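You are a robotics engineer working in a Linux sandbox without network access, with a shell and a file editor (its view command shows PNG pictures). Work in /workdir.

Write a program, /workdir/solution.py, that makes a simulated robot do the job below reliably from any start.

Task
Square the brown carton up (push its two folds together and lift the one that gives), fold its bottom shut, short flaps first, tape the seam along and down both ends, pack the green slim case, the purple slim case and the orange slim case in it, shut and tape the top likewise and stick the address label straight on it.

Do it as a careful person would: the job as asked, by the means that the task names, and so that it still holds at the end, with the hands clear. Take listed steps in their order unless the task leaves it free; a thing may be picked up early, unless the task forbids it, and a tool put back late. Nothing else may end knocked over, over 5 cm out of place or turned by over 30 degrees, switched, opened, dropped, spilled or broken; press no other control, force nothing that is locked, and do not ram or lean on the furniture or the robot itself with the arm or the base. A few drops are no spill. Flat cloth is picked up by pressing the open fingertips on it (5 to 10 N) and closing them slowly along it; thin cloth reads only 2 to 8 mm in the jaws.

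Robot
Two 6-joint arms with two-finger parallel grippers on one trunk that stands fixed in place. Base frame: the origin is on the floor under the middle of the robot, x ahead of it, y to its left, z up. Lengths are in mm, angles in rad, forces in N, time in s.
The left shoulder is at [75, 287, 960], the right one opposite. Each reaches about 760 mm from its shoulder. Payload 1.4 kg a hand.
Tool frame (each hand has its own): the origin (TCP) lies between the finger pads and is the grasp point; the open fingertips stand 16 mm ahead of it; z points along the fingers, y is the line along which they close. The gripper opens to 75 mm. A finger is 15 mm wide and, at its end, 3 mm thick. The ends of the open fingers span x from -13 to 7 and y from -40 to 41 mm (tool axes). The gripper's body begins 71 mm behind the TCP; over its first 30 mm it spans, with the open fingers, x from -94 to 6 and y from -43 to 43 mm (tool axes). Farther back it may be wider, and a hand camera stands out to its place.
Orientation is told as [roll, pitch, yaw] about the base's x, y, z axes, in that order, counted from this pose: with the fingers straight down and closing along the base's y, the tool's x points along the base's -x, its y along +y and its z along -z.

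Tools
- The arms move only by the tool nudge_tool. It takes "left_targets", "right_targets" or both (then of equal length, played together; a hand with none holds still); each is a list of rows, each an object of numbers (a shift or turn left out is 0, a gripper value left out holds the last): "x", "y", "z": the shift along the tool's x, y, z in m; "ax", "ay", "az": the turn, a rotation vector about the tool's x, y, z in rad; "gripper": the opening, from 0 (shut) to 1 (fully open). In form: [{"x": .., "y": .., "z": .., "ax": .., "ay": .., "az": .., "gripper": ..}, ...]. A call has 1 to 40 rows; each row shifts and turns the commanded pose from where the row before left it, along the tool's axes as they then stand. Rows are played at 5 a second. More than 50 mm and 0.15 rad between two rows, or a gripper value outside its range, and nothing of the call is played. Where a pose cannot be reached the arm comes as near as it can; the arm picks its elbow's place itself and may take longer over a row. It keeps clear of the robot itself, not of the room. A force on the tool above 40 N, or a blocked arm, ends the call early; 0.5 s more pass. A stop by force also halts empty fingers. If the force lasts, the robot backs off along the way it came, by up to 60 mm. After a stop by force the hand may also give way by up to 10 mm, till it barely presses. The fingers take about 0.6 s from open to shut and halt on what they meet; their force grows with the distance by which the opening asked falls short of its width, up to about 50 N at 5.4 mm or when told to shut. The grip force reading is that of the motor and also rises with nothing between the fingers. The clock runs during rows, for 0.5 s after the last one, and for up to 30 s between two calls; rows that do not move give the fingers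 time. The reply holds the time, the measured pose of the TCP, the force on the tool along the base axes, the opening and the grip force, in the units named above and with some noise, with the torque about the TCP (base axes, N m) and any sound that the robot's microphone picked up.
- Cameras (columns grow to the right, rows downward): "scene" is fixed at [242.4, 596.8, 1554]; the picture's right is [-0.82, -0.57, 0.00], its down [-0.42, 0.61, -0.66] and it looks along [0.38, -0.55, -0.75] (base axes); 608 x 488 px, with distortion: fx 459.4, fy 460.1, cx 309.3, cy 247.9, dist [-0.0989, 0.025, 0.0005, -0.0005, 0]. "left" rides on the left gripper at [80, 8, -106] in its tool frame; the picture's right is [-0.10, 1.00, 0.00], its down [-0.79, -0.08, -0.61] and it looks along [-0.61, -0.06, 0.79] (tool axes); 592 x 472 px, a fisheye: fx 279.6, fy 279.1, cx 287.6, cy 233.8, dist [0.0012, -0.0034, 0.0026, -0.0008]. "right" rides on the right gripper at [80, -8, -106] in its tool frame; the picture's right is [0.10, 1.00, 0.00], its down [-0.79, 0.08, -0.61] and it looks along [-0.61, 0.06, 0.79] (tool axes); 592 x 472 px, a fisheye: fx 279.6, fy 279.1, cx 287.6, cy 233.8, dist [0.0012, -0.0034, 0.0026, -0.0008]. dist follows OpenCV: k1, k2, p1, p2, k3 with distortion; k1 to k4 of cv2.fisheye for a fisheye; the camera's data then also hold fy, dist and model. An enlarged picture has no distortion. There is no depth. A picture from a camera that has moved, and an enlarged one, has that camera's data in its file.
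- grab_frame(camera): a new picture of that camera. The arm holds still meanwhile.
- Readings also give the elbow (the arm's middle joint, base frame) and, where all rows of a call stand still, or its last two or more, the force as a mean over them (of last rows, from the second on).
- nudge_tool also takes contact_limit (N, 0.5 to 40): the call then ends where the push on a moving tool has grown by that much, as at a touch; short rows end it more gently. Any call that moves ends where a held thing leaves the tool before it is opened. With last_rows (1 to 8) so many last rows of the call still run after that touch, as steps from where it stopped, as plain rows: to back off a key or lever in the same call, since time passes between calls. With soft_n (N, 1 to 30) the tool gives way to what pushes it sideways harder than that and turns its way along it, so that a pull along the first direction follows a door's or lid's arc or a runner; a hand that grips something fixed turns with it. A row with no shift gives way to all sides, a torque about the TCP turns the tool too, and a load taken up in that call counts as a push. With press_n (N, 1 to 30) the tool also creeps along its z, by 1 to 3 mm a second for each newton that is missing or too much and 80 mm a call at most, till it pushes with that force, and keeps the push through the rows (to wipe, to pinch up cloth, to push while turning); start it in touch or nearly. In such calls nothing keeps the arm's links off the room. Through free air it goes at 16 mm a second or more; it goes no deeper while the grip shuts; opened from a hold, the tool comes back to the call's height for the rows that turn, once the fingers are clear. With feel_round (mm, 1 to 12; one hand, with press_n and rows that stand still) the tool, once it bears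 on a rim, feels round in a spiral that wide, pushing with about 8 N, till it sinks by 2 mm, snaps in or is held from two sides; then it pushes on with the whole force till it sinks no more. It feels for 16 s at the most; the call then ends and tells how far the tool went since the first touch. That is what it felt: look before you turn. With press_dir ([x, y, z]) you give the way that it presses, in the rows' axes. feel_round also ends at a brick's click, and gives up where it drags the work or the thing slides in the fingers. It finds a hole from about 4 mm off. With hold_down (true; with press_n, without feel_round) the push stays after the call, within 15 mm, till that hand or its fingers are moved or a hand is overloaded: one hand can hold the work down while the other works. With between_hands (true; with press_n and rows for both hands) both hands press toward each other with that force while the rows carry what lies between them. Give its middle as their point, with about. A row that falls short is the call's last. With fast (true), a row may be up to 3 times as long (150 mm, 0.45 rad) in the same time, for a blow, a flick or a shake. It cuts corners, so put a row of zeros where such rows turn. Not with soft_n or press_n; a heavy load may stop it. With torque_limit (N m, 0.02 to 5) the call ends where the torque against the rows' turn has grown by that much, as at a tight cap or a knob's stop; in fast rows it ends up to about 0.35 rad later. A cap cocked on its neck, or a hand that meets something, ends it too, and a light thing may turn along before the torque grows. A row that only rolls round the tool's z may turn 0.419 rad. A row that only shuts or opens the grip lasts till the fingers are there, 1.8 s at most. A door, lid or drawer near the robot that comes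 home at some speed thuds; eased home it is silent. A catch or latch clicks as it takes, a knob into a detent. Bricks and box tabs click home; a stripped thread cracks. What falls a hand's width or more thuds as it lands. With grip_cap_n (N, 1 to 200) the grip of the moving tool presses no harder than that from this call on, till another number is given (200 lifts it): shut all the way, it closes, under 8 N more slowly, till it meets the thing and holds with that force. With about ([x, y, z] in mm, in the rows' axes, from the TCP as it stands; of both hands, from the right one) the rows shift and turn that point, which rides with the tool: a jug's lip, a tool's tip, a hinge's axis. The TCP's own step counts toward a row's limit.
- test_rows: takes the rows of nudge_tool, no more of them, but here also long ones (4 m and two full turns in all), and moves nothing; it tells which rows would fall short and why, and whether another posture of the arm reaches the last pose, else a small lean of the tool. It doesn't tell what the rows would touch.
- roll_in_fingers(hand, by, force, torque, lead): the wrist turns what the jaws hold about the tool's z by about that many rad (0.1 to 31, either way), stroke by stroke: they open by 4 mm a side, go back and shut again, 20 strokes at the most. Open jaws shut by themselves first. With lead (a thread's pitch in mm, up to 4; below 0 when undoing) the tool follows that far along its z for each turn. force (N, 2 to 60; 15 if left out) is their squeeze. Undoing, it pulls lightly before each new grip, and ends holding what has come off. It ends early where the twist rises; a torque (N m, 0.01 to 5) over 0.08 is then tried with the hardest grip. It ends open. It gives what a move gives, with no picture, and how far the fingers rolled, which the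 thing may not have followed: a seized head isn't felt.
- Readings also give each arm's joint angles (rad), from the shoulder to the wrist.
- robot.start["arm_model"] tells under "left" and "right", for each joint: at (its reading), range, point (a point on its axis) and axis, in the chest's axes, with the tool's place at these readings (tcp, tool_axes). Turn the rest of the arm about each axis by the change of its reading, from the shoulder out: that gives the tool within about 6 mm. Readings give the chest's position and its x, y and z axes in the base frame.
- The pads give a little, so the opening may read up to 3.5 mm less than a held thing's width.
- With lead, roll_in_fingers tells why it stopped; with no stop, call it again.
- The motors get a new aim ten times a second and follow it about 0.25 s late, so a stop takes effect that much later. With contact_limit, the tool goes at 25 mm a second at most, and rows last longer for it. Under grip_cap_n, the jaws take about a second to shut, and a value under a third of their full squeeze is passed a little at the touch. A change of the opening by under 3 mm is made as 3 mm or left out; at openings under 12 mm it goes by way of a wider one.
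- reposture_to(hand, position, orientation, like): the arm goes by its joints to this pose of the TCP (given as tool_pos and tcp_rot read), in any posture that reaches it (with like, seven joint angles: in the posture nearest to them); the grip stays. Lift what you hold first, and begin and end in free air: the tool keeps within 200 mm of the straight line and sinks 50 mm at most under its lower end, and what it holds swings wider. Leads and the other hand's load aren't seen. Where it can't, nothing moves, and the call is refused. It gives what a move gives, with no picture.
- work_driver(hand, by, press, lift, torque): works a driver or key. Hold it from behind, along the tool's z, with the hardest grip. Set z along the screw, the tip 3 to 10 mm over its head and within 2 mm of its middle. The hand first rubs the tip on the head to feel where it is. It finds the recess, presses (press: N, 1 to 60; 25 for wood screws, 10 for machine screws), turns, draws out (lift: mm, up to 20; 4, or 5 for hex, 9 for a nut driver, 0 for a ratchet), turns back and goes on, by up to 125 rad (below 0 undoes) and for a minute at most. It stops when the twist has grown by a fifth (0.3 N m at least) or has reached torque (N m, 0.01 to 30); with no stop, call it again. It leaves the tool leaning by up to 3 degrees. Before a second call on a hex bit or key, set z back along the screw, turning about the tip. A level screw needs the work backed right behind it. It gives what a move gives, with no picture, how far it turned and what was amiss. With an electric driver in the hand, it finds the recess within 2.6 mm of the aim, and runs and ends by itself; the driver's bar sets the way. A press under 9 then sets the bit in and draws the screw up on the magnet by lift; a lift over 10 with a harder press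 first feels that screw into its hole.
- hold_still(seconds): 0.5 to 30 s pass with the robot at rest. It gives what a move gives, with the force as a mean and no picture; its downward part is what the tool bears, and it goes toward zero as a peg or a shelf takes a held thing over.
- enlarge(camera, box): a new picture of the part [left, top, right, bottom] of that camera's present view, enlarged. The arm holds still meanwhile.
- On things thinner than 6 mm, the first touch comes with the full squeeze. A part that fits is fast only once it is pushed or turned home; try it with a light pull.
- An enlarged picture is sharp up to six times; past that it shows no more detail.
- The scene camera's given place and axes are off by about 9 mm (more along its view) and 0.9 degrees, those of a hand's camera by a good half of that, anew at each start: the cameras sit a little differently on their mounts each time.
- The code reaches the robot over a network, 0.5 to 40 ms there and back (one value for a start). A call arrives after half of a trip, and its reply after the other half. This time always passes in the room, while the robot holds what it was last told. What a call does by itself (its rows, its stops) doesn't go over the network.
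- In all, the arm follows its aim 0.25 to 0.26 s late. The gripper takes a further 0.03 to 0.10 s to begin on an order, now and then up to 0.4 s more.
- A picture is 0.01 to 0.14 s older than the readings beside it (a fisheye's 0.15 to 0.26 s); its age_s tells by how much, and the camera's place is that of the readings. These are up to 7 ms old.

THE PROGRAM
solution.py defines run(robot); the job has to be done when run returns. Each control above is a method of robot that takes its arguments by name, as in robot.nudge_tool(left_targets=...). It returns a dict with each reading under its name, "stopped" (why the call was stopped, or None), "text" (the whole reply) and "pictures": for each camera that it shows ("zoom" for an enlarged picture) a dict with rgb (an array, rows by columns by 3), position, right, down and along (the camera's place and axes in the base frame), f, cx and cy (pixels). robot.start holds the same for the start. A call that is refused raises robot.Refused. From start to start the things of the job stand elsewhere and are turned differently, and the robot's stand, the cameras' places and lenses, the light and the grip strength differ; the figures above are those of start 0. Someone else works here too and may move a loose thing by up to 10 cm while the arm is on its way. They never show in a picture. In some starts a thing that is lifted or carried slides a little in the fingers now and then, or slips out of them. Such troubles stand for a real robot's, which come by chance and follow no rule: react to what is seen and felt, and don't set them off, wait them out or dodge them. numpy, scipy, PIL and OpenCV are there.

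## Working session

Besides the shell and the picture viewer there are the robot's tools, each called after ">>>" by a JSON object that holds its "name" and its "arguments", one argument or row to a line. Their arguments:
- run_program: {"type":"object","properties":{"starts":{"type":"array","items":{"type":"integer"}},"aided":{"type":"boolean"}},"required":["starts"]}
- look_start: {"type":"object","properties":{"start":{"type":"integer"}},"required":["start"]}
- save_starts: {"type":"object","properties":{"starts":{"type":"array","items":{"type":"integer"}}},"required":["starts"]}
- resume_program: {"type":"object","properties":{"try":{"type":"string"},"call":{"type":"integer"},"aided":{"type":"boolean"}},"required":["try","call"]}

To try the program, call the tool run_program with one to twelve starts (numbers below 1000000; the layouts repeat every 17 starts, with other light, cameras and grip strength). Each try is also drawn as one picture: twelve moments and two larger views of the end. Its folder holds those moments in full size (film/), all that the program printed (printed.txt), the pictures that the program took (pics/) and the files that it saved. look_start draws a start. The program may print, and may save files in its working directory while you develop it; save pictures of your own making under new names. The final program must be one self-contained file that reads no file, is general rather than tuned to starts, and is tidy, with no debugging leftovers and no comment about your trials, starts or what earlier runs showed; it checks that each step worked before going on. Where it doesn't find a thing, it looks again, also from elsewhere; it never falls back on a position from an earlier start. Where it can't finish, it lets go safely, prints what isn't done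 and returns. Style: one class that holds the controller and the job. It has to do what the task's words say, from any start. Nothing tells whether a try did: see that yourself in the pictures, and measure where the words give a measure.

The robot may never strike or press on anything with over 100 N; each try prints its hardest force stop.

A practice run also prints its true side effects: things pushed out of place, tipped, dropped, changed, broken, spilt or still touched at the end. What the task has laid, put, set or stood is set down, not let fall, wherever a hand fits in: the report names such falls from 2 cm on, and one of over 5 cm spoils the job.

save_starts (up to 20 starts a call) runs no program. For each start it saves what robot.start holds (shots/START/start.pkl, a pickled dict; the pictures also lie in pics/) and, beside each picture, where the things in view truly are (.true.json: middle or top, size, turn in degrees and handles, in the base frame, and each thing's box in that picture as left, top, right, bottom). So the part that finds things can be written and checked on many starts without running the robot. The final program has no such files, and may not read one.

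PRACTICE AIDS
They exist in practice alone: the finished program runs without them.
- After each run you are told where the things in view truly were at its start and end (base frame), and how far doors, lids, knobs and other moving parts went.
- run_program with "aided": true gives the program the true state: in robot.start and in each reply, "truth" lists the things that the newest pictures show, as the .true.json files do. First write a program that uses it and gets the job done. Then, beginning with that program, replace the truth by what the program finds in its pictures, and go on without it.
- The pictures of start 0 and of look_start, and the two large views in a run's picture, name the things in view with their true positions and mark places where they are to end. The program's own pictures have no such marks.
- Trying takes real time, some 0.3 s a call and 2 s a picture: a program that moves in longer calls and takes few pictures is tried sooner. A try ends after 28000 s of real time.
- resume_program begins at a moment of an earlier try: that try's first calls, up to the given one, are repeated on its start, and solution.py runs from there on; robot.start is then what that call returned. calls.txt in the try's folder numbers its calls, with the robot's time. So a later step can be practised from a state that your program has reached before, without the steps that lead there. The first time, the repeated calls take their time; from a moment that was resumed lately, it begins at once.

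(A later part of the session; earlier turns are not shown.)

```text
truly, at the end (base frame, mm): brown carton middle [365.0, 111.0, 793.0], turned 10.0 degrees; purple slim case middle [415.0, -28.0, 766.0], turned -170.0 degrees; orange slim case middle [536.0, -28.0, 759.0], turned -97.0 degrees; address label middle [625.0, -177.0, 815.0], turned -114.0 degrees; brown carton back top flap middle [393.0, -53.0, 886.0], turned to 8.9 degrees (shut 90.0, open 0.0); brown carton left top flap middle [269.0, 5.0, 882.0], turned to -1.2 degrees (shut 90.0, open 0.0); brown carton back wall middle [394.0, -60.0, 792.0], turned to 89.5 degrees (shut 90.0, open 0.0); brown carton left wall middle [270.0, 6.0, 792.0], turned to 90.5 degrees (shut 90.0, open 0.0); brown carton left bottom flap middle [312.0, 13.0, 745.0], turned to 89.7 degrees (shut 90.0, open 0.0); brown carton front top flap middle [365.0, 112.0, 886.0], turned to -1.3 degrees (shut 90.0, open 0.0); brown carton right top flap middle [489.0, 46.0, 882.0], turned to 1.4 degrees (shut 90.0, open 0.0); red tape gun middle [505.0, 508.0, 769.0], turned 21.0 degrees; brown carton right wall middle [490.0, 46.0, 792.0], turned to 90.5 degrees (shut 90.0, open 0.0)
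truly, parts that move: brown carton back bottom flap turns from 90 (shut) to 0 (open) degrees: 0 at the start, -5 to 90.3 on the way, 90 at the end; brown carton right bottom flap turns from 90 (shut) to 0 (open) degrees: -0 at the start, -0.1 to 122.8 on the way, 89.7 at the end; brown carton back wall turns from 90 (shut) to 0 (open) degrees: 178 at the start, 45 to 178 on the way, 89.5 at the end; brown carton right wall turns from 90 (shut) to 0 (open) degrees: 2 at the start, 2 to 135 on the way, 90.5 at the end; brown carton front bottom flap turns from 90 (shut) to 0 (open) degrees: 0 at the start, -6.1 to 90.3 on the way, 90 at the end; brown carton left bottom flap turns from 90 (shut) to 0 (open) degrees: 0 at the start, -1.1 to 114.9 on the way, 89.7 at the end; brown carton left wall turns from 90 (shut) to 0 (open) degrees: 2 at the start, 2 to 135 on the way, 90.5 at the end; brown carton back top flap turns from 90 (shut) to 0 (open) degrees: 0 at the start, -6.5 to 24.9 on the way, 8.9 at the end
Trouble: the tape has a gap.
Trouble: the tape has a gap.
Trouble: the tape has a gap.
Trouble: the tape gun slipped in the fingers.
Trouble: the tape has a gap.
Trouble: the arms were stopped: stopped in row 2 (right hand): the arm was blocked (hand on something outside); the commanded pose is now the measured one.
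Trouble: the orange case lies out of reach.
Trouble: the orange case lies out of reach.
Trouble: the orange case lies out of reach.
Trouble: the orange case lies out of reach.
Trouble: the orange case lies out of reach.
Not done: packing the cases, shutting and taping the top, sticking the label on.

start 135: the program ran to its end; ended at 1305 s after 880 calls; force stops 0; side effects: none; picture: runs/136_start135/film.png
truly, at the start (base frame, mm): brown carton middle [485.0, 185.0, 742.0], turned -90.0 degrees; green slim case middle [367.0, -225.0, 759.0], turned -90.0 degrees; brown carton inside top [440.0, 185.0, 828.0], turned -90.0 degrees; purple slim case middle [451.0, -225.0, 759.0], turned -90.0 degrees; orange slim case middle [535.0, -225.0, 759.0], turned -90.0 degrees; address label middle [655.0, -230.0, 815.0], turned -90.0 degrees; brown carton right bottom flap middle [395.0, -10.0, 745.0], turned to -0.0 degrees (shut 90.0, open 0.0); brown carton back bottom flap middle [391.0, 15.0, 752.0], turned to 0.0 degrees (shut 90.0, open 0.0); brown carton front bottom flap middle [391.0, 185.0, 742.0], turned to 0.0 degrees (shut 90.0, open 0.0); brown carton left bottom flap middle [395.0, 210.0, 749.0], turned to 0.0 degrees (shut 90.0, open 0.0); brown carton back wall middle [485.0, 15.0, 752.0], turned to 178.0 degrees (shut 90.0, open 0.0); brown carton left wall middle [485.0, 210.0, 749.0], turned to 2.0 degrees (shut 90.0, open 0.0); brown carton back top flap middle [579.0, 15.0, 752.0], turned to 0.0 degrees (shut 90.0, open 0.0); brown carton left top flap middle [575.0, 210.0, 749.0], turned to 0.0 degrees (shut 90.0, open 0.0); brown carton front top flap middle [579.0, 185.0, 742.0], turned to 0.0 degrees (shut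 90.0, open 0.0); label feeder middle [681.0, -230.0, 777.0], turned -90.0 degrees
truly, at the end (base frame, mm): brown carton middle [392.0, 118.0, 792.0], turned 28.0 degrees; address label middle [410.0, 75.0, 845.0], turned -61.0 degrees; brown carton left top flap middle [372.0, 9.0, 839.0], turned to 89.9 degrees (shut 90.0, open 0.0); brown carton left wall middle [334.0, -11.0, 792.0], turned to 89.7 degrees (shut 90.0, open 0.0); brown carton back top flap middle [454.0, 3.0, 843.0], turned to 90.1 degrees (shut 90.0, open 0.0); brown carton back wall middle [474.0, -35.0, 792.0], turned to 90.3 degrees (shut 90.0, open 0.0); red tape gun middle [522.0, 437.0, 769.0], turned 10.0 degrees; brown carton front top flap middle [412.0, 80.0, 843.0], turned to 90.1 degrees (shut 90.0, open 0.0)
truly, parts that move: brown carton right bottom flap turns from 90 (shut) to 0 (open) degrees: -0 at the start, -0.6 to 124.5 on the way, 89.7 at the end; brown carton back bottom flap turns from 90 (shut) to 0 (open) degrees: 0 at the start, -6.2 to 90.3 on the way, 90.1 at the end; brown carton front bottom flap turns from 90 (shut) to 0 (open) degrees: 0 at the start, -5.5 to 90.3 on the way, 90 at the end; brown carton left bottom flap turns from 90 (shut) to 0 (open) degrees: 0 at the start, -0.9 to 117.9 on the way, 89.7 at the end; brown carton back wall turns from 90 (shut) to 0 (open) degrees: 178 at the start, 45 to 178 on the way, 90.3 at the end; brown carton left wall turns from 90 (shut) to 0 (open) degrees: 2 at the start, 2 to 135 on the way, 89.7 at the end; brown carton back top flap turns from 90 (shut) to 0 (open) degrees: 0 at the start, -7.1 to 90.3 on the way, 90.1 at the end; brown carton left top flap turns from 90 (shut) to 0 (open) degrees: 0 at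 the start, -3.4 to 122.3 on the way, 89.9 at the end
The carton is packed, taped and labelled.

start 136: the program ran to its end; ended at 1373 s after 921 calls; force stops 0; side effects: none; picture: runs/136_start136/film.png
truly, at the start (base frame, mm): brown carton middle [535.0, 235.0, 742.0], turned -90.0 degrees; green slim case middle [399.0, -202.0, 759.0], turned -61.0 degrees; brown carton inside top [490.0, 235.0, 828.0], turned -90.0 degrees; purple slim case middle [501.0, -175.0, 759.0], turned -90.0 degrees; orange slim case middle [604.0, -195.0, 759.0], turned 71.0 degrees; address label middle [705.0, -180.0, 815.0], turned -90.0 degrees; brown carton back bottom flap middle [441.0, 65.0, 752.0], turned to 0.0 degrees (shut 90.0, open 0.0); brown carton right bottom flap middle [445.0, 40.0, 745.0], turned to -0.0 degrees (shut 90.0, open 0.0); brown carton front bottom flap middle [441.0, 235.0, 742.0], turned to 0.0 degrees (shut 90.0, open 0.0); brown carton left bottom flap middle [445.0, 260.0, 749.0], turned to 0.0 degrees (shut 90.0, open 0.0); brown carton back wall middle [535.0, 65.0, 752.0], turned to 178.0 degrees (shut 90.0, open 0.0); brown carton left wall middle [535.0, 260.0, 749.0], turned to 2.0 degrees (shut 90.0, open 0.0); brown carton back top flap middle [629.0, 65.0, 752.0], turned to 0.0 degrees (shut 90.0, open 0.0); brown carton front top flap middle [629.0, 235.0, 742.0], turned to 0.0 degrees (shut 90.0, open 0.0); brown carton left top flap middle [625.0, 260.0, 749.0], turned to 0.0 degrees (shut 90.0, open 0.0)
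truly, at the end (base frame, mm): brown carton middle [397.0, 144.0, 792.0], turned 28.0 degrees; address label middle [416.0, 102.0, 845.0], turned -62.0 degrees; brown carton left top flap middle [376.0, 35.0, 839.0], turned to 89.9 degrees (shut 90.0, open 0.0); brown carton left wall middle [338.0, 15.0, 792.0], turned to 89.9 degrees (shut 90.0, open 0.0); brown carton back top flap middle [457.0, 29.0, 843.0], turned to 90.1 degrees (shut 90.0, open 0.0); brown carton back wall middle [478.0, -10.0, 792.0], turned to 90.1 degrees (shut 90.0, open 0.0); brown carton front top flap middle [417.0, 106.0, 843.0], turned to 90.2 degrees (shut 90.0, open 0.0)
truly, parts that move: brown carton back bottom flap turns from 90 (shut) to 0 (open) degrees: 0 at the start, -6.2 to 90.3 on the way, 90 at the end; brown carton right bottom flap turns from 90 (shut) to 0 (open) degrees: -0 at the start, -0 to 122.6 on the way, 89.7 at the end; brown carton front bottom flap turns from 90 (shut) to 0 (open) degrees: 0 at the start, -6.1 to 90.3 on the way, 90 at the end; brown carton left bottom flap turns from 90 (shut) to 0 (open) degrees: 0 at the start, -0.4 to 113.8 on the way, 89.7 at the end; brown carton back wall turns from 90 (shut) to 0 (open) degrees: 178 at the start, 45 to 178 on the way, 90.1 at the end; brown carton left wall turns from 90 (shut) to 0 (open) degrees: 2 at the start, 2 to 135 on the way, 89.9 at the end; brown carton back top flap turns from 90 (shut) to 0 (open) degrees: 0 at the start, -6.3 to 90.3 on the way, 90.1 at the end; brown carton front top flap turns from 90 (shut) to 0 (open) degrees: 0 at the start, -5.7 to 90.3 on the way, 90.2 at the end
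The carton is packed, taped and labelled.
```

```bash
cd /workdir; cat dev/cl.py; cat src/8_tape.py; ls runs/136_start134 | head; ls runs/136_start134/pics | wc -l
```

```text
"""load pictures of a clean run (no calibration): shots in the reading's frame"""
import sys,json,glob; sys.path.insert(0,'/workdir')
from core import *
def load(run,n,grey=None):
    f=glob.glob(f'/workdir/runs/{run}/pics/{n:03d}_*.png')[0]; j=json.load(open(f[:-3]+'json'))
    s=dict(j,rgb=cv2.imread(f)[:,:,::-1].copy(),camera=f[:-4].split('_')[-1],arms={},screens=[],stretch=0,place=vec(*j['position']),axes=np.column_stack([j['right'],j['down'],j['along']]))
    s.setdefault('model','distortion'); s['table']=grey
    return s
def tool(s):
    """tool pose from the nominal mount"""
    sg=1 if s['camera']=='left' else -1
    M=Rotation.from_matrix(np.column_stack([(-.1*sg,1,0),(-.79,-.08*sg,-.61),(-.61,-.06*sg,.79)])).as_matrix()
    R=s['axes']@M.T; return s['place']-R@vec(80,8*sg,-106),R

    # ---- Taping ----

    @staticmethod
    def on_handle(place, along, height=0., grip=None, lean=None):
        """The left hand on the lying gun's handle: its camera toward the head, or else away from it and leaned back."""
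        origin, ahead, _ = axes_of(place)
        R = leaned(ahead) if lean is None else leaned(-ahead, -lean * ahead)
        return Aim(origin + along * ahead + UP * (25 + height), R, ZERO, grip=grip)

    def take_gun(self, along, lean=None):
        """Grips the lying gun's handle and tells where the gun lay."""

        def find():
            return np.r_[self.find('tape gun', ('scene', 'left'))[:2], self.table, self.places['tape gun'][3]]

        place = self.come_to(find, lambda found: {'left': self.on_handle(found, along, 110, 60, lean)})
        self.straddle('left', *(self.on_handle(place, along, height, 60, lean) for height in (35, 0)), 'tape gun')
        self.grip(['left'], 0)
        self.require(17 < self.opening('left') < 27, 'the hand missed the handle of the tape gun')
        return place

    def slide_gun(self, goal):
        """Slides the gun on the table to another place and heading."""
        for _ in range(3):
            place = self.find('tape gun')
            if length(place[:2] - goal[:2]) < 25 and abs(place[3] - goal[3]) < 10:
                return
            goal = np.r_[goal[:2], self.table, goal[3]]
            along, lean = max(((20, 0), (0, 0), (-20, 0), (-40, 0), (-20, 15), (-30, 30)), key=lambda hold: min(
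                .1, *(self.slack('left', self.on_handle(end, hold[0], 35, lean=hold[1])) for end in (place, goal))))
            place = self.take_gun(along, lean)
            self.go('left', *(self.on_handle(place + share * (goal - place), along, 2, lean=lean) for share in (.33, .67, 1)),
                    step=12, swing=4)
            self.settle('left', within=4)
            self.let_gun_go(goal)
        raise RuntimeError('the tape gun could not be slid into place')

    def let_gun_go(self, place):
        self.places['tape gun'], self.held['left'] = place, None
        self.aim_here('left')
        self.grip(['left'], 60)
        self.go('left', shifted(self.aim['left'], 110 * UP))
        self.park('left')

    def gun_rest(self):
        """Where the gun lies between uses, turned so that the left hand can take it head first."""
        return vec(self.work[0] + 10, 335, self.table, 100)

    def turn_gun(self):
        self.slide_gun(self.gun_rest())

    def fetch_gun(self):
        place = self.take_gun(46)
        self.held['left'], self.roller_at, self.aside = 'tape gun', ROLLER, self.lane
        self.go('left', self.on_handle(place, 46, 130), step=15)

    def lay_gun_down(self):
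        place = self.gun_rest()
        self.go('left', self.on_handle(place, 46, 170), by_joints=True)
        self.go('left', self.on_handle(place, 46, 25), step=15)
        self.held['left'] = None
        self.go('left', self.on_handle(place, 46, 0), step=6)
        self.let_gun_go(place)

    def check_gun(self):
        """Sees by its hub how the gun sits in the fingers, and so where its roller is."""
        shot = dict(self.look('left'), screens=[], arms={})
        p, R = forward('left', self.joints('left'))
        slid, quality = fit([shot], 'red', lambda *slid: [(HUB + slid) @ R.T + p], ZERO, (4, 2, 4), 70)
        self.require(quality > .8 and (abs(slid) < (25, 10, 15)).all(), 'the tape gun slipped in the fingers')
        aim, self.roller_at = self.aim['left'], ROLLER + slid * (1, 0, .7)
        self.aim['left'] = shifted(aim, aim.R @ (self.roller_at - aim.at), at=self.roller_at)

    def roller(self, along, high, lean=0., aside=0.):
        """The gun's roller at this place over the seam, its handle leaning ahead by `lean`, which draws it to the left."""
        middle, u, v = self.box()
        x = -UP * cos(lean) - u * sin(lean)
        return Aim(middle + along * u + (self.aside + aside - 3 - lean / 16) * v + UP * (52.5 + high),
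                   np.column_stack([x, cross(-v, x), -v]), self.roller_at)

    def gun_aside(self):
        """The way to a pause beside the carton. It ends upward, or the gun's sag would read as a blocked arm."""
        return [self.roller(-100, high, aside=110) for high in (55, 75)]

    def roll(self, aim, normal, force):
        """Rolls on to the aim, pressing on the face with this outward normal, and tells whether tape unrolled."""
        here, drag, heard = self.point('left'), self.push('left'), len(self.sounds)
        self.require(abs((here - aim.p) @ normal) < 32, 'the roller lost the carton')
        v = self.box()[2]
        way = cross(v, normal)
        drag = way * np.clip(.9 * drag @ way, -4, 4) + v * np.clip(.9 * drag @ v, -3, 1.5)
        self.aim['left'] = shifted(self.aim['left'], normal * ((here - self.aim['left'].p) @ normal))
        self.move(shifted(aim, normal * ((here - aim.p) @ normal), force=drag - force * normal),
                  self.braced(.8 * force * normal), step=8, swing=3.5)
        return self.unrolled(heard)

    def unrolled(self, since):
        return any('rip' in sound for sound in self.sounds[since:])

    def lay(self, normal, force, *stations):
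        """Rolls through the stations; where the tape stays silent, goes back and tries a little to either side."""
        last = 0
        for self.aside in self.aside + vec(0, -9, 9):
            since = self.roller(*stations[last]).p
            for i in range(last, len(stations)):
                if self.roll(self.roller(*stations[i]), normal, force):
                    last, since = i, self.point('left')
                elif length(cross(self.point('left') - since, normal)) > 24:
                    break
            else:
                return
            for station in stations[i], stations[max(last - 1, 0)]:
                self.roll(self.roller(*station), normal, 2)
            last = max(last - 1, 0)
        raise RuntimeError('the tape did not take')

    def braced(self, against=ZERO):
        return shifted(self.aim['right'], force=self.aim['right'].force * UP + against * (1, 1, 0))

    def on_carton(self, hand):
        """The hand's point along the seam, across it and over the top."""
        middle, u, v = self.box()
        return (self.point(hand) - middle - 52.5 * UP) @ np.column_stack([u, v, UP])

    def tape_near_end(self):
        """Rolls up the near end and onto the top. That is one move, since at rest there the sag reads as a blocked arm."""
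        u = self.box()[1]
        self.go('left', *self.gun_aside(), by_joints=True)
        self.check_gun()
        for self.aside, entry in zip(self.aside + vec(0, -9, 9), (70, 0, 0)):
            stations = ((-155, -20, 0), (-148, -62, 0), (-146, -62, 0), (-133, -62, 1),
                        *((-121, high, 7) for high in (-62, -62, *range(-62, -11, 5), -11)), (-121, -11, 1), (-125, 40, 0), (-90, 40, 0))
            way = [self.roller(-155, 40, aside=entry),
                   *(shifted(self.roller(along, high), force=push * u) for along, high, push in stations),
                   self.roller(-90, 20), shifted(self.roller(-90, 14), force=-2 * UP)]
            heard = len(self.sounds)
            self.move(way, [self.braced(-.8 * aim.force) for aim in way], step=30)
            if self.unrolled(heard):
                return
        raise RuntimeError('the tape did not take')

    def tape_seam(self):
        """Rolls along the seam; the right hand makes way once the tape holds the flaps."""
        _, u, v = self.box()
        self.check_gun()
        self.roll(self.roller(-90, 12), UP, 4)
        self.lay(UP, 8, (-90, 12), (-74, 12), (-58, 12), (-56, 12))
        self.lift_off('right', by=40 * UP - 130 * v + 15 * u)
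        self.lay(UP, 9, *((along, 12) for along in range(-50, 31, 20)), (50, 12, 10), (65, 12, 26), (78, 12, 42), (88, 12, 52))
        self.lane = .7 * self.aside
        self.hook()

    def hook(self):
        """Sets both fingers of the right hand over the near edge, as a stop for the carton."""

        def over_edge(height, grip):
            middle, u, _ = self.box()
            return self.roomiest('right', [Aim(middle - 113.5 * u + (52.5 + height) * UP, leaned(-u, -pitch * u),
                                               HEEL + 24 * SKID, grip=grip) for pitch in range(0, 30, 5)], .1)

        self.go('right', shifted(over_edge(60, 0), -70 * self.box()[2]), over_edge(60, 0), rest=2)
        self.places['carton'] = (self.places['carton'] + self.find_carton(SHUT, cameras=('right',))) / 2
        self.go('right', over_edge(40, 64), over_edge(15, 64), step=12)
        self.touch({'right': over_edge(10, 64)}, -UP, 6, 34)

    def tape_far_end(self):
        """Rolls over the far edge and down that end, where leaning the gun back cuts the tape."""
        u = self.box()[1]
        self.check_gun()
        for along in range(96, 140, 5):
            if self.on_carton('left')[2] > 0:
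                self.roll(self.roller(along, 12, 52), UP, 9)
        self.aside -= 8
        self.go('left', self.roller(142, -36, 52), step=6)
        self.settle('left', within=3)
        self.touch({'left': self.roller(132, -36, 52)}, -u, 3, 34)
        for self.aside in self.aside + vec(0, -10, 10):
            if any(self.roll(self.roller(125, high, 52), u, 8) for high in range(-36, -3, 4) if self.on_carton('left')[2] < -15):
                break
            self.roll(self.roller(125, -36, 52), u, 2)
        self.lay(u, 8, *((125, high, 52) for high in (-30, -40, -50, -62)))
        for lean in (45, 38, 30):
            self.roll(self.roller(125, -62, lean), u, 5)

    def leave_far_end(self):
        v = self.box()[2]
        self.move([self.roller(160, -55, 40), self.roller(175, 30, 5)], self.braced())
        self.lift_off('right', by=80 * UP - 60 * v)
        self.park('right')
        self.go('left', self.roller(0, 70), *self.gun_aside())

    def see_tape(self, top, shots=()):
        """Looks down on the carton, and tells how plainly tape shows on each bit of the two ends and of the seam."""
        _, u, v = self.box()
        for aside in (90, 110):
            self.go('right', Aim(top - aside * v - 20 * u + (aside - 20) * UP, leaned(v - .6 * u)), by_joints=True, rest=2)
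            shots = [*shots, *self.looks(('right', 'scene'))]
            self.park('right')
            faces = tape_shown(shots, top, u, v)
            if len(faces[1]) > 6:
                return faces
        raise RuntimeError('the top of the carton does not show')

    def check_tape(self):
        """Looks at the seam and at both ends, and tells whether all of them are taped."""
        self.find_carton(SHUT)
        middle, u, v = self.box()
        top, shots = middle + 52.5 * UP, []
        for hand in HANDS:
            out = SIDE[hand] * (u + .5 * v)
            aim = Aim(top + SIDE[hand] * (130 * u + 100 * v) + 20 * UP, leaned(out, 10 * SIDE[hand] * v))
            self.go(hand, shifted(aim, 60 * UP), by_joints=True)
            self.go(hand, aim, rest=2)
            shots.append(self.look(hand))
            self.retreat(hand)
            self.park(hand)
        return all(len(face) > 1 and face.min() > .15 for face in self.see_tape(top, shots))

    def seal(self):
        """Folds the upper flaps shut and tapes them, from whatever state they are in."""
        self.turn_gun()
        left, right = self.find_carton(OPEN, (60, 60, 0, 0), (88, 88, 47, 47), SHUT)[7:]
        if min(left, right) > 75 and self.check_tape():
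            return
        if max(left, right) < 25:
            self.bring(self.work)
            self.fold_short_flaps()
        self.bring(self.work)
        self.fold_last_flap()
        self.hold_seam()
        self.fetch_gun()
        self.tape_near_end()
        self.tape_seam()
        self.tape_far_end()
        self.leave_far_end()
        self.lay_gun_down()
        self.require(self.check_tape(), 'the tape has a gap')
calls.txt
film
film.png
pics
printed.txt
solution.py
2678
```

View /workdir/runs/136_start134/film.png

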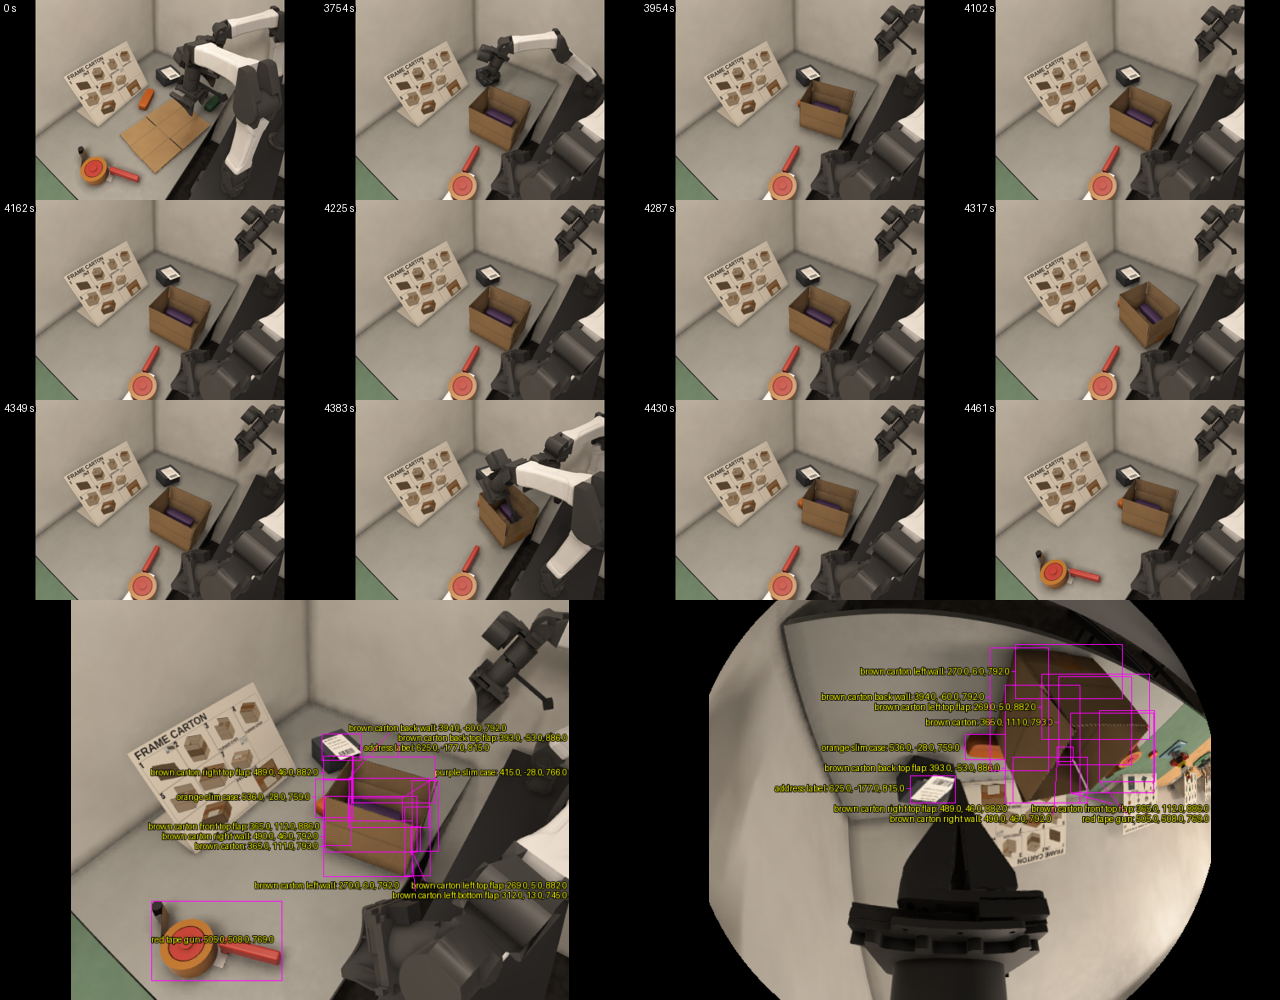

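```bash
cd /workdir; ls; ls src dev | head -100; wc -l src/*.py; cmp solution.py dev/clean136.py && echo same
```

```text
core.py
dev
log.txt
pics
runs
shots
solution.py
src
src129
src136
start0
dev:
F
L
R
S
T
__pycache__
a.png
arr.py
ba.py
base.py
build.py
cal2.py
cl.py
clean124.py
clean127.py
clean129.py
clean136.py
clear.py
dd.py
dry.py
e.py
ends.py
fake.py
fallback118.py
fd.py
fitcal.py
fitk.py
gap.py
guns.pk
h.py
ic.py
job.py
kin.py
kin0.py
l.sh
last.sh
lay.py
lay2.py
lay3.py
layouts.pk
lk.py
m0.png
m1.png
m2.png
mc.py
mc2.py
mg.py
mo.py
mont.py
ov.py
parks.pk
pv.py
py
rect.py
s1.py
s2.py
s3.py
s4.py
s4a.py
s5.py
sol_arr.py
sol_full.py
t1.py
t2.py
t3.py
t4.py
t5.py
t7.py
t8.py
t9.py
tab.py
tp.py
tu.py
tu2.py

src:
0_geometry.py
1_vision.py
2_shapes.py
4_motion.py
5_find.py
6_open.py
7_close.py
8_tape.py
90_pack.py
91_label.py
92_job.py
   141 src/0_geometry.py
   143 src/1_vision.py
   256 src/2_shapes.py
   324 src/4_motion.py
    91 src/5_find.py
   257 src/6_open.py
    95 src/7_close.py
   238 src/8_tape.py
   221 src/90_pack.py
   120 src/91_label.py
    71 src/92_job.py
  1957 total
same
```

```bash
cd /workdir; cat src/90_pack.py
```

```text
    # ---- Turning the carton over and packing it ----

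    def turn_over(self):
        """Pinches the long walls under the carton's centre of weight and lifts, so that it swings onto its bottom."""
        pinched = self.pinched
        first = self.come_to(lambda: self.find_carton(SHUT)[[0, 1, 3]], lambda found: pinched(found, -16, 200, 55))
        last = vec(max(self.work[0] - 25, self.packing[0]), *self.packing[1:])
        self.together(pinched(first, -16, 102, 30), pinched(first, -16, 102, 10))
        self.settle(*HANDS, within=2.5)
        self.together(pinched(first, -16, 102, 0, 2), pinched(first, -16, 102, 0, 9), step=5)
        self.require(abs(length(self.point('left') - self.point('right')) - 180) < 12, 'the fingertips missed the walls')
        for height in (130, 160, 190):
            self.together(pinched(first, -16, height, 0, 9), step=8, rest=2)
            self.require(length(self.point('left') - self.point('right')) > 168, 'the fingertips slid off the walls')
        self.together(pinched((first + last) / 2, -22, 190, 0, 9), pinched(last, -30, 180, 0, 9), step=8, swing=3, rest=4)
        self.together(*(pinched(last, along, height, 0, 9) for along, height in ((-30, 135), (-8, 112), (16, 84))), step=6)
        self.together(pinched(last, 16, 86, 0, 1), pinched(last, 16, 95, 35), pinched(last, 0, 210, 60), step=15)
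        self.park(*HANDS)
        self.places['carton'] = vec(*last[:2], self.table + 52.3, last[2], 90, 0, 0, 0, 0)

    def tape_is_up(self):
        return np.median(self.see_tape(np.r_[self.box()[0][:2], self.table + 189])[1]) > .25

    def set_upright(self):
        """Turns the carton onto its taped bottom, from whichever side it stands or lies on."""
        if not self.lies_open(90):
            self.places['carton'][[2, 4]] = self.table + 136.5, 0
            self.find_carton(SHUT)
            if self.tape_is_up():
                self.turn_over()
        if self.lies_open(90):
            self.stand_up()
        self.places['carton'][[2, 4]] = self.table + 52.3, 90
        self.find_carton(OPEN)
        self.require(not self.tape_is_up(), 'the carton did not turn over')

    def on_case(self, place, height=0., grip=None, along=22, least=0):
        """The right hand on a lying case, leaned toward its shoulder or away from the stand no more than it has to be."""
        middle, ahead, _ = axes_of(place)
        middle[2] = self.table + 16 + height
        back = unit((60 - middle[0], -300 - middle[1], 0))
        ahead *= np.sign(ahead @ (.6 * back - Y))
        (*_, low), (*_, high) = self.joint_range('right')
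        if not low + .06 < inverse('right', middle + along * ahead, leaned(ahead))[5] < high - .06:
            ahead = -ahead
        spot = middle + along * ahead
        body = block((-95, 7), (-60, 60), (-86,)) @ leaned(ahead, least * back).T + spot
        away = X * np.clip(.7 * (176 - body[:, 0].min()), 0, 24)
        return self.roomiest('right', [Aim(spot, leaned(ahead, lean * back + away), TIP, grip=grip)
                                       for lean in range(least, 46, 2)], .05)

    def is_at_hand(self, place, leeway=0):
        """Whether the hand reaches a case here unstretched, clear of the label's feeder and of the carton being packed."""
        aim, carton = self.on_case(place, 0, 68), vec(*self.packing[:2], self.table + 52.3, self.packing[2])
        stretched = aim.R[0, 2] > 0 and aim.R[2, 2] > -cos(7 + leeway)
        return not stretched and self.clearance('right', aim, 'address label', carton=carton) > 6 - leeway

    def on_top(self, place, height=0.):
        return self.on_case(place, 22 + height, 0, 0, 16)

    def drag_case(self, name, goal_for):
        """Slides a case, by one fingertip on its top, from its place to goal_for(place)."""
        place = self.come_to(lambda: self.find(name), lambda found: {'right': self.on_top(found, 90)})
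        goal = goal_for(place)
        way = (goal - place) / max(length(goal - place), 1)
        place = place - 4 * way
        self.go('right', self.on_top(place, 90), by_joints=True)
        self.go('right', self.on_top(place, 12))
        self.settle('right', within=3)
        self.touch({'right': self.on_top(place, -4)}, -UP, 5)
        self.places[name] = goal
        start, end = self.aim['right'], self.on_top(goal - 4 * way, self.point('right')[2] - self.table - 38)
        R = end.R if end.R[:, 0] @ start.R[:, 0] > 0 else start.R
        self.go('right', shifted(end, R=R, force=2 * way[:3] - 5 * UP), step=8)
        self.lift_off('right', by=100 * UP)
        self.park('right')

    def draw_case(self, name):
        """Draws a case toward the right shoulder, short of the table's edge and past the carton, which makes way if need be."""

        def goal_for(place):
            back = (60 - place[0]) * ramp(place[0] - self.front, 50, 130)
            way = unit((back, -300 - place[1] - 3 * max(place[1] + 190 - self.packing[1], 0), 0, 0))
            return place + way * np.clip(self.reach_to(place) - 470, 45, 110)

        self.find_carton()
        if min(self.clearance('right', self.on_top(self.places[name], height), 'carton') for height in (0, 90)) < 10:
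            self.bring(self.packing + (0, 90, 0))
        self.drag_case(name, goal_for)

    @staticmethod
    def reach_to(place):
        return length(place[:2] - (60, -300))

    def in_carton(self, aside, height, grip=None):
        """The right hand's fingertips at this height over the table, its body and camera clear of the carton's flaps."""
        middle, u, v = self.box()
        pitch, ahead = (np.interp(height, (70, 120, 170, 220), column) for column in ((-2, 3, 13, 20), (-7, -2, 8, 8)))
        middle[2] = self.table + height
        lean = np.interp(aside, (-36, -10, 10, 38), (12, 0, 0, -7))
        return self.roomiest('right', [Aim(middle + (ahead + min(2.5 * more, 13)) * u + aside * v,
                                           leaned(-u, lean * v - (pitch + more) * u), grip=grip) for more in range(0, 16, 2)], .03)

    def take_case(self, name):
        for _ in range(6):
            if self.is_at_hand(self.find(name)):
                break
            self.draw_case(name)
        self.bring(self.packing, 25)
        place = self.come_to(lambda: self.find(name), lambda found: {'right': self.on_case(found, 110, 68)})
        self.require(self.is_at_hand(place, 6), f'the {name} lies out of reach')
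        self.go('right', self.on_case(place, 110), by_joints=True)
        self.straddle('right', self.on_case(place, 35, 68), self.on_case(place, 0, 68), name)
        self.grip(['right'], 0, 25)
        self.require(33 < self.opening('right') < 58, f'the hand missed the {name}')
        self.held['right'] = name
        self.go('right', self.on_case(place, 30), self.on_case(place, 90), step=15)

    def case_in_fingers(self, name):
        """How far the held case has shifted along its length and out of the fingers, and how far it has tipped."""
        p, R = forward('right', self.joints('right'))
        shots = [dict(shot, screens=[]) for shot in self.looks()]
        fits = [fit(shots, THINGS[name][0], lambda *sits: [held_case(*sits) @ R.T + p], (along, 0, 0), (10, 4, 4), 150)
                for along in (0, -40, 40)]
        sits, quality = max(fits, key=lambda found: found[1] - .002 * abs(found[0]).sum())
        return sits if quality > .4 else ZERO

    def beside_carton(self):
        _, u, v = self.box()
        return shifted(self.in_carton(0, 255), -200 * v - 40 * u)

    def put_case_back(self, name):
        self.go('right', self.beside_carton(), by_joints=True)
        along, deep, _ = self.case_in_fingers(name)
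        aims = [self.on_case(self.places[name], height + max(deep, 0), along=22 - along) for height in (120, 25, -2, 110)]
        self.go('right', aims[0], by_joints=True)
        self.go('right', *aims[1:3], step=10)
        self.grip(['right'], 68)
        self.go('right', aims[3])

    def put_case(self, name, aside):
        """Lowers the held case to the carton's floor, or else onto the cases that lie there, and lets it go."""
        self.go('right', self.beside_carton(), by_joints=True)
        self.go('right', self.in_carton(0, 255))
        self.require((abs(self.case_in_fingers(name) - (4, 0, 0)) < (16, 14, 14)).all(), f'the {name} lies badly in the fingers')
        earlier = self.places['carton']
        if (abs(self.find_carton(cameras=('scene', 'left')) - earlier)[:4] < (8, 8, 1, 3)).all():
            self.places['carton'] = earlier
        for heights in (255, 220, 170), (120, 80):
            self.go('right', *(self.in_carton(aside, height) for height in heights), step=15)
            self.settle('right', within=3)
            self.require(self.has_arrived('right', 10), f'the {name} met the carton')
        for ahead, nudge in (0, 0), (6, 5), (6, -5), (0, 10), (0, -10), (0, 0):
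            way = [shifted(self.in_carton(aside + nudge, height), ahead * self.box()[1]) for height in (62, 40, 21)]
            self.go('right', *way[:2], step=6)
            if self.point('right')[2] < self.table + 51:
                self.go('right', way[2], step=6)
            if self.point('right')[2] < self.table + 38:
                break
        self.require(self.point('right')[2] < self.table + 72, f'the {name} did not go into the carton')
        self.held['right'] = None
        self.aim_here('right')
        self.grip(['right'], self.opening('right') + 11 if len(self.packed) < 2 else max(self.opening('right') + 5, 52))
        self.leave_carton()
        self.grip(['right'], 0, 25)
        if self.opening('right') > 20:
            self.held['right'] = name
            raise RuntimeError(f'the {name} stuck in the fingers')

    def leave_carton(self):
        """Takes the right hand up out of the carton, if it is in it."""
        along, aside, _ = self.on_carton('right')
        if abs(along) < 100 and abs(aside) < 75:
            for heights, grip in ((62, 110), None), ((140, 170, 220), None if self.held['right'] else 0):
                if heights := [height for height in heights if self.table + height > self.point('right')[2]]:
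                    self.go('right', *(self.in_carton(aside, height, grip) for height in heights), step=14)

    def look_inside(self):
        """Notes which cases lie on the carton's floor, and how far to the left of its middle."""
        self.go('right', self.in_carton(0, 255, 0), by_joints=True)
        self.go('right', self.in_carton(0, 225), rest=2)
        shot, (middle, u, v) = self.look('right'), self.box()
        starts = [np.r_[(middle + 15 * u + aside * v)[:2], self.table + 7, self.places['carton'][3]] for aside in (-55, 0, 55)]
        for name in CASES:
            place, quality = max((fit([shot], THINGS[name][0], case_shape, start, (8, 8, 0, 4), 130) for start in starts),
                                 key=lambda found: found[1])
            if quality > .4 and (abs((place[:3] - middle) @ np.c_[u, v]) < (70, 85)).all():
                self.packed[name] = (place[:3] - middle) @ v
        return sorted(self.packed.values())

    def spread_cases(self, aside):
        """Goes down beside the packed cases and opens the fingers in the middle, which pushes the cases to the walls."""
        self.go('right', *(self.in_carton(aside, height, 0) for height in (170, 120, 55)))
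        self.settle('right', within=2)
        self.go('right', self.in_carton(aside, 19), step=8)
        if self.point('right')[2] < self.table + 34:
            self.go('right', *(self.in_carton(0, 21, opening) for opening in (20, 35, 48, 56)), rest=4)
            self.grip(['right'], 45)
        self.leave_carton()

    def pack(self):
        """Lays a case along each long wall and the third one between them."""
        self.bring(self.packing)
        spreads = 0
        for _ in range(7):
            taken = self.look_inside()
            if len(taken) == 3:
                return self.park('right')
            if spreads < 2 and len(taken) == 2 and 62 < taken[1] - taken[0] < 111:
                self.spread_cases(np.mean(taken))
                spreads += 1
            elif spreads < 2 and len(taken) == 1 and abs(taken[0]) < 24:
                self.spread_cases(-36 if taken[0] > 0 else 38)
                spreads += 1
            else:
                name = min(set(CASES) - set(self.packed), key=lambda name: self.reach_to(self.places[name]))
                self.park('right')
                self.take_case(name)
                self.put_case(name, np.mean(taken) if len(taken) == 2 else -36 if taken and taken[0] > 0 else 38)
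        raise RuntimeError('the cases did not all go in')
```

```bash
cd /workdir; diff src129/90_pack.py src/90_pack.py; cat src/92_job.py; ls runs/136_start134; cat runs/136_start134/printed.txt
```

```text
8c8
<         last = self.packing
---
>         last = vec(max(self.work[0] - 25, self.packing[0]), *self.packing[1:])
39c39
<         """The right hand on a lying case, leaned toward its shoulder no more than it has to be."""
---
>         """The right hand on a lying case, leaned toward its shoulder or away from the stand no more than it has to be."""
44c44,50
<         return self.roomiest('right', [Aim(middle + along * ahead, leaned(ahead, lean * back), TIP, grip=grip)
---
>         (*_, low), (*_, high) = self.joint_range('right')
>         if not low + .06 < inverse('right', middle + along * ahead, leaned(ahead))[5] < high - .06:
>             ahead = -ahead
>         spot = middle + along * ahead
>         body = block((-95, 7), (-60, 60), (-86,)) @ leaned(ahead, least * back).T + spot
>         away = X * np.clip(.7 * (176 - body[:, 0].min()), 0, 24)
>         return self.roomiest('right', [Aim(spot, leaned(ahead, lean * back + away), TIP, grip=grip)
48c54
<         """Whether the upright hand reaches a case here, clear of the label's feeder and of the carton being packed."""
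---
>         """Whether the hand reaches a case here unstretched, clear of the label's feeder and of the carton being packed."""
50c56,57
<         return aim.R[2, 2] < -cos(7 + leeway) and self.clearance('right', aim, 'address label', carton=carton) > 6 - leeway
---
>         stretched = aim.R[0, 2] > 0 and aim.R[2, 2] > -cos(7 + leeway)
>         return not stretched and self.clearance('right', aim, 'address label', carton=carton) > 6 - leeway
52,56c59,60
<     def draw_case(self, name):
<         """Draws a case by one fingertip toward the right shoulder and past the carton, which makes way if need be."""
< 
<         def on_top(place, height=0.):
<             return self.on_case(place, 22 + height, 0, 0, 16)
---
>     def on_top(self, place, height=0.):
>         return self.on_case(place, 22 + height, 0, 0, 16)
58,62c62,66
<         self.find_carton()
<         if min(self.clearance('right', on_top(self.places[name], height), 'carton') for height in (0, 90)) < 10:
<             self.bring(self.packing + (0, 90, 0))
<         place = self.come_to(lambda: self.find(name), lambda found: {'right': on_top(found, 90)})
<         way = unit((60 - place[0], -300 - place[1] - 3 * max(place[1] + 190 - self.packing[1], 0), 0, 0))
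---
>     def drag_case(self, name, goal_for):
>         """Slides a case, by one fingertip on its top, from its place to goal_for(place)."""
>         place = self.come_to(lambda: self.find(name), lambda found: {'right': self.on_top(found, 90)})
>         goal = goal_for(place)
>         way = (goal - place) / max(length(goal - place), 1)
64c68,69
<         self.go('right', on_top(place, 12))
---
>         self.go('right', self.on_top(place, 90), by_joints=True)
>         self.go('right', self.on_top(place, 12))
66,69c71,75
<         self.touch({'right': on_top(place, -4)}, -UP, 5)
<         self.places[name] = place + way * np.clip(self.reach_to(place) - 470, 45, 110)
<         goal = on_top(self.places[name], self.point('right')[2] - self.table - 38)
<         self.go('right', shifted(goal, force=2 * way[:3] - 5 * UP), step=8)
---
>         self.touch({'right': self.on_top(place, -4)}, -UP, 5)
>         self.places[name] = goal
>         start, end = self.aim['right'], self.on_top(goal - 4 * way, self.point('right')[2] - self.table - 38)
>         R = end.R if end.R[:, 0] @ start.R[:, 0] > 0 else start.R
>         self.go('right', shifted(end, R=R, force=2 * way[:3] - 5 * UP), step=8)
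72a79,91
>     def draw_case(self, name):
>         """Draws a case toward the right shoulder, short of the table's edge and past the carton, which makes way if need be."""
> 
>         def goal_for(place):
>             back = (60 - place[0]) * ramp(place[0] - self.front, 50, 130)
>             way = unit((back, -300 - place[1] - 3 * max(place[1] + 190 - self.packing[1], 0), 0, 0))
>             return place + way * np.clip(self.reach_to(place) - 470, 45, 110)
> 
>         self.find_carton()
>         if min(self.clearance('right', self.on_top(self.places[name], height), 'carton') for height in (0, 90)) < 10:
>             self.bring(self.packing + (0, 90, 0))
>         self.drag_case(name, goal_for)
> 
78c97
<         """The right hand's fingertips at this height over the table, its body clear of the carton's flaps."""
---
>         """The right hand's fingertips at this height over the table, its body and camera clear of the carton's flaps."""
83,84c102,103
<         return self.roomiest('right', [Aim(middle + ahead * u + aside * v, leaned(-u, lean * v - (pitch + more) * u), grip=grip)
<                                        for more in range(0, 16, 2)], .03)
---
>         return self.roomiest('right', [Aim(middle + (ahead + min(2.5 * more, 13)) * u + aside * v,
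>                                            leaned(-u, lean * v - (pitch + more) * u), grip=grip) for more in range(0, 16, 2)], .03)
93a113
>         self.go('right', self.on_case(place, 110), by_joints=True)
134,135c154,156
<         for nudge in (0, 5, -5, 10, -10, 0):
<             self.go('right', self.in_carton(aside + nudge, 62), self.in_carton(aside + nudge, 40), step=6)
---
>         for ahead, nudge in (0, 0), (6, 5), (6, -5), (0, 10), (0, -10), (0, 0):
>             way = [shifted(self.in_carton(aside + nudge, height), ahead * self.box()[1]) for height in (62, 40, 21)]
>             self.go('right', *way[:2], step=6)
137c158
<                 self.go('right', self.in_carton(aside + nudge, 21), step=6)
---
>                 self.go('right', way[2], step=6)
176,178c197,199
<         self.require(self.point('right')[2] < self.table + 34, 'the fingers found no gap between the cases')
<         self.go('right', *(self.in_carton(0, 21, opening) for opening in (20, 35, 48, 56)), rest=4)
<         self.grip(['right'], 45)
---
>         if self.point('right')[2] < self.table + 34:
>             self.go('right', *(self.in_carton(0, 21, opening) for opening in (20, 35, 48, 56)), rest=4)
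>             self.grip(['right'], 45)

    # ---- The job ----

    def let_go(self):
        """Sets down or releases what the hands hold, and takes them clear."""
        self.call('hold_still', seconds=1)
        for hand in HANDS:
            if self.opening(hand) < 12 and self.held[hand] != 'address label':
                self.held[hand] = None
        ways = {hand: [Aim(self.point(hand), self.aim[hand].R, self.aim[hand].at,
                           grip=None if self.held[hand] else self.opening(hand) + 12)] for hand in HANDS}
        upright = self.held['left'] and self.aim['left'].R[2, 0] < -.4
        if self.held['left']:
            rise = np.clip(self.box()[0][2] + 150 - self.point('left', ROLLER)[2], 0, 200 if upright else 40)
            aside = upright * max(110 - self.on_carton('left')[1], 0) * self.box()[2]
            ways['left'] += [shifted(ways['left'][0], by) for by in (rise * UP, rise * UP + aside)]
        self.move(**ways, step=15, rest=4)
        if 'carton' in self.places and tuple(self.places['carton'][4:7]) == (90, 0, 0):
            self.leave_carton()
        if self.held['left']:
            self.retreat('right')
            self.park('right')
            if upright:
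                self.go('left', *self.gun_aside())
            self.regain_command('left')
            self.lay_gun_down()
        self.retreat('right')
        self.retreat('left')
        self.park('left')
        if self.held['right'] in CASES:
            self.put_case_back(self.held['right'])
        elif self.held['right']:
            self.put_label_back()
        self.held['right'] = None
        self.park('right')

    def attempt(self, step, tries=6):
        """Does a step, and after each trouble lets go and begins it anew. Tells whether it got done."""
        for _ in range(tries):
            try:
                step()
                return True
            except TROUBLES as trouble:
                print(f'Trouble: {trouble}.')
            for _ in range(3):
                try:
                    self.let_go()
                    break
                except TROUBLES as trouble:
                    print(f'Trouble in letting go: {trouble}.')
        return False

    def steps(self):
        return {'calibrating the cameras': self.calibrate, 'finding the things': self.take_stock,
                'squaring the carton up': self.set_up, 'shutting and taping the bottom': self.seal,
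                'turning the carton over': self.set_upright, 'packing the cases': self.pack,
                'shutting and taping the top': self.seal, 'sticking the label on': self.label}

    def run(self):
        undone = self.steps()
        for name, step in self.steps().items():
            if not self.attempt(step):
                break
            del undone[name]
        if self.gun_home is not None and not self.attempt(lambda: self.slide_gun(self.gun_home)):
            undone['putting the tape gun back'] = None
        print('Not done: ' + ', '.join(undone) + '.' if undone else 'The carton is packed, taped and labelled.')


def run(robot):
    CartonJob(robot).run()
calls.txt
film
film.png
pics
printed.txt
solution.py
Trouble: the tape has a gap.
Trouble: the tape has a gap.
Trouble: the tape has a gap.
Trouble: the tape gun slipped in the fingers.
Trouble: the tape has a gap.
Trouble: the arms were stopped: stopped in row 2 (right hand): the arm was blocked (hand on something outside); the commanded pose is now the measured one.
Trouble: the orange case lies out of reach.
Trouble: the orange case lies out of reach.
Trouble: the orange case lies out of reach.
Trouble: the orange case lies out of reach.
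Trouble: the orange case lies out of reach.
Not done: packing the cases, shutting and taping the top, sticking the label on.
```

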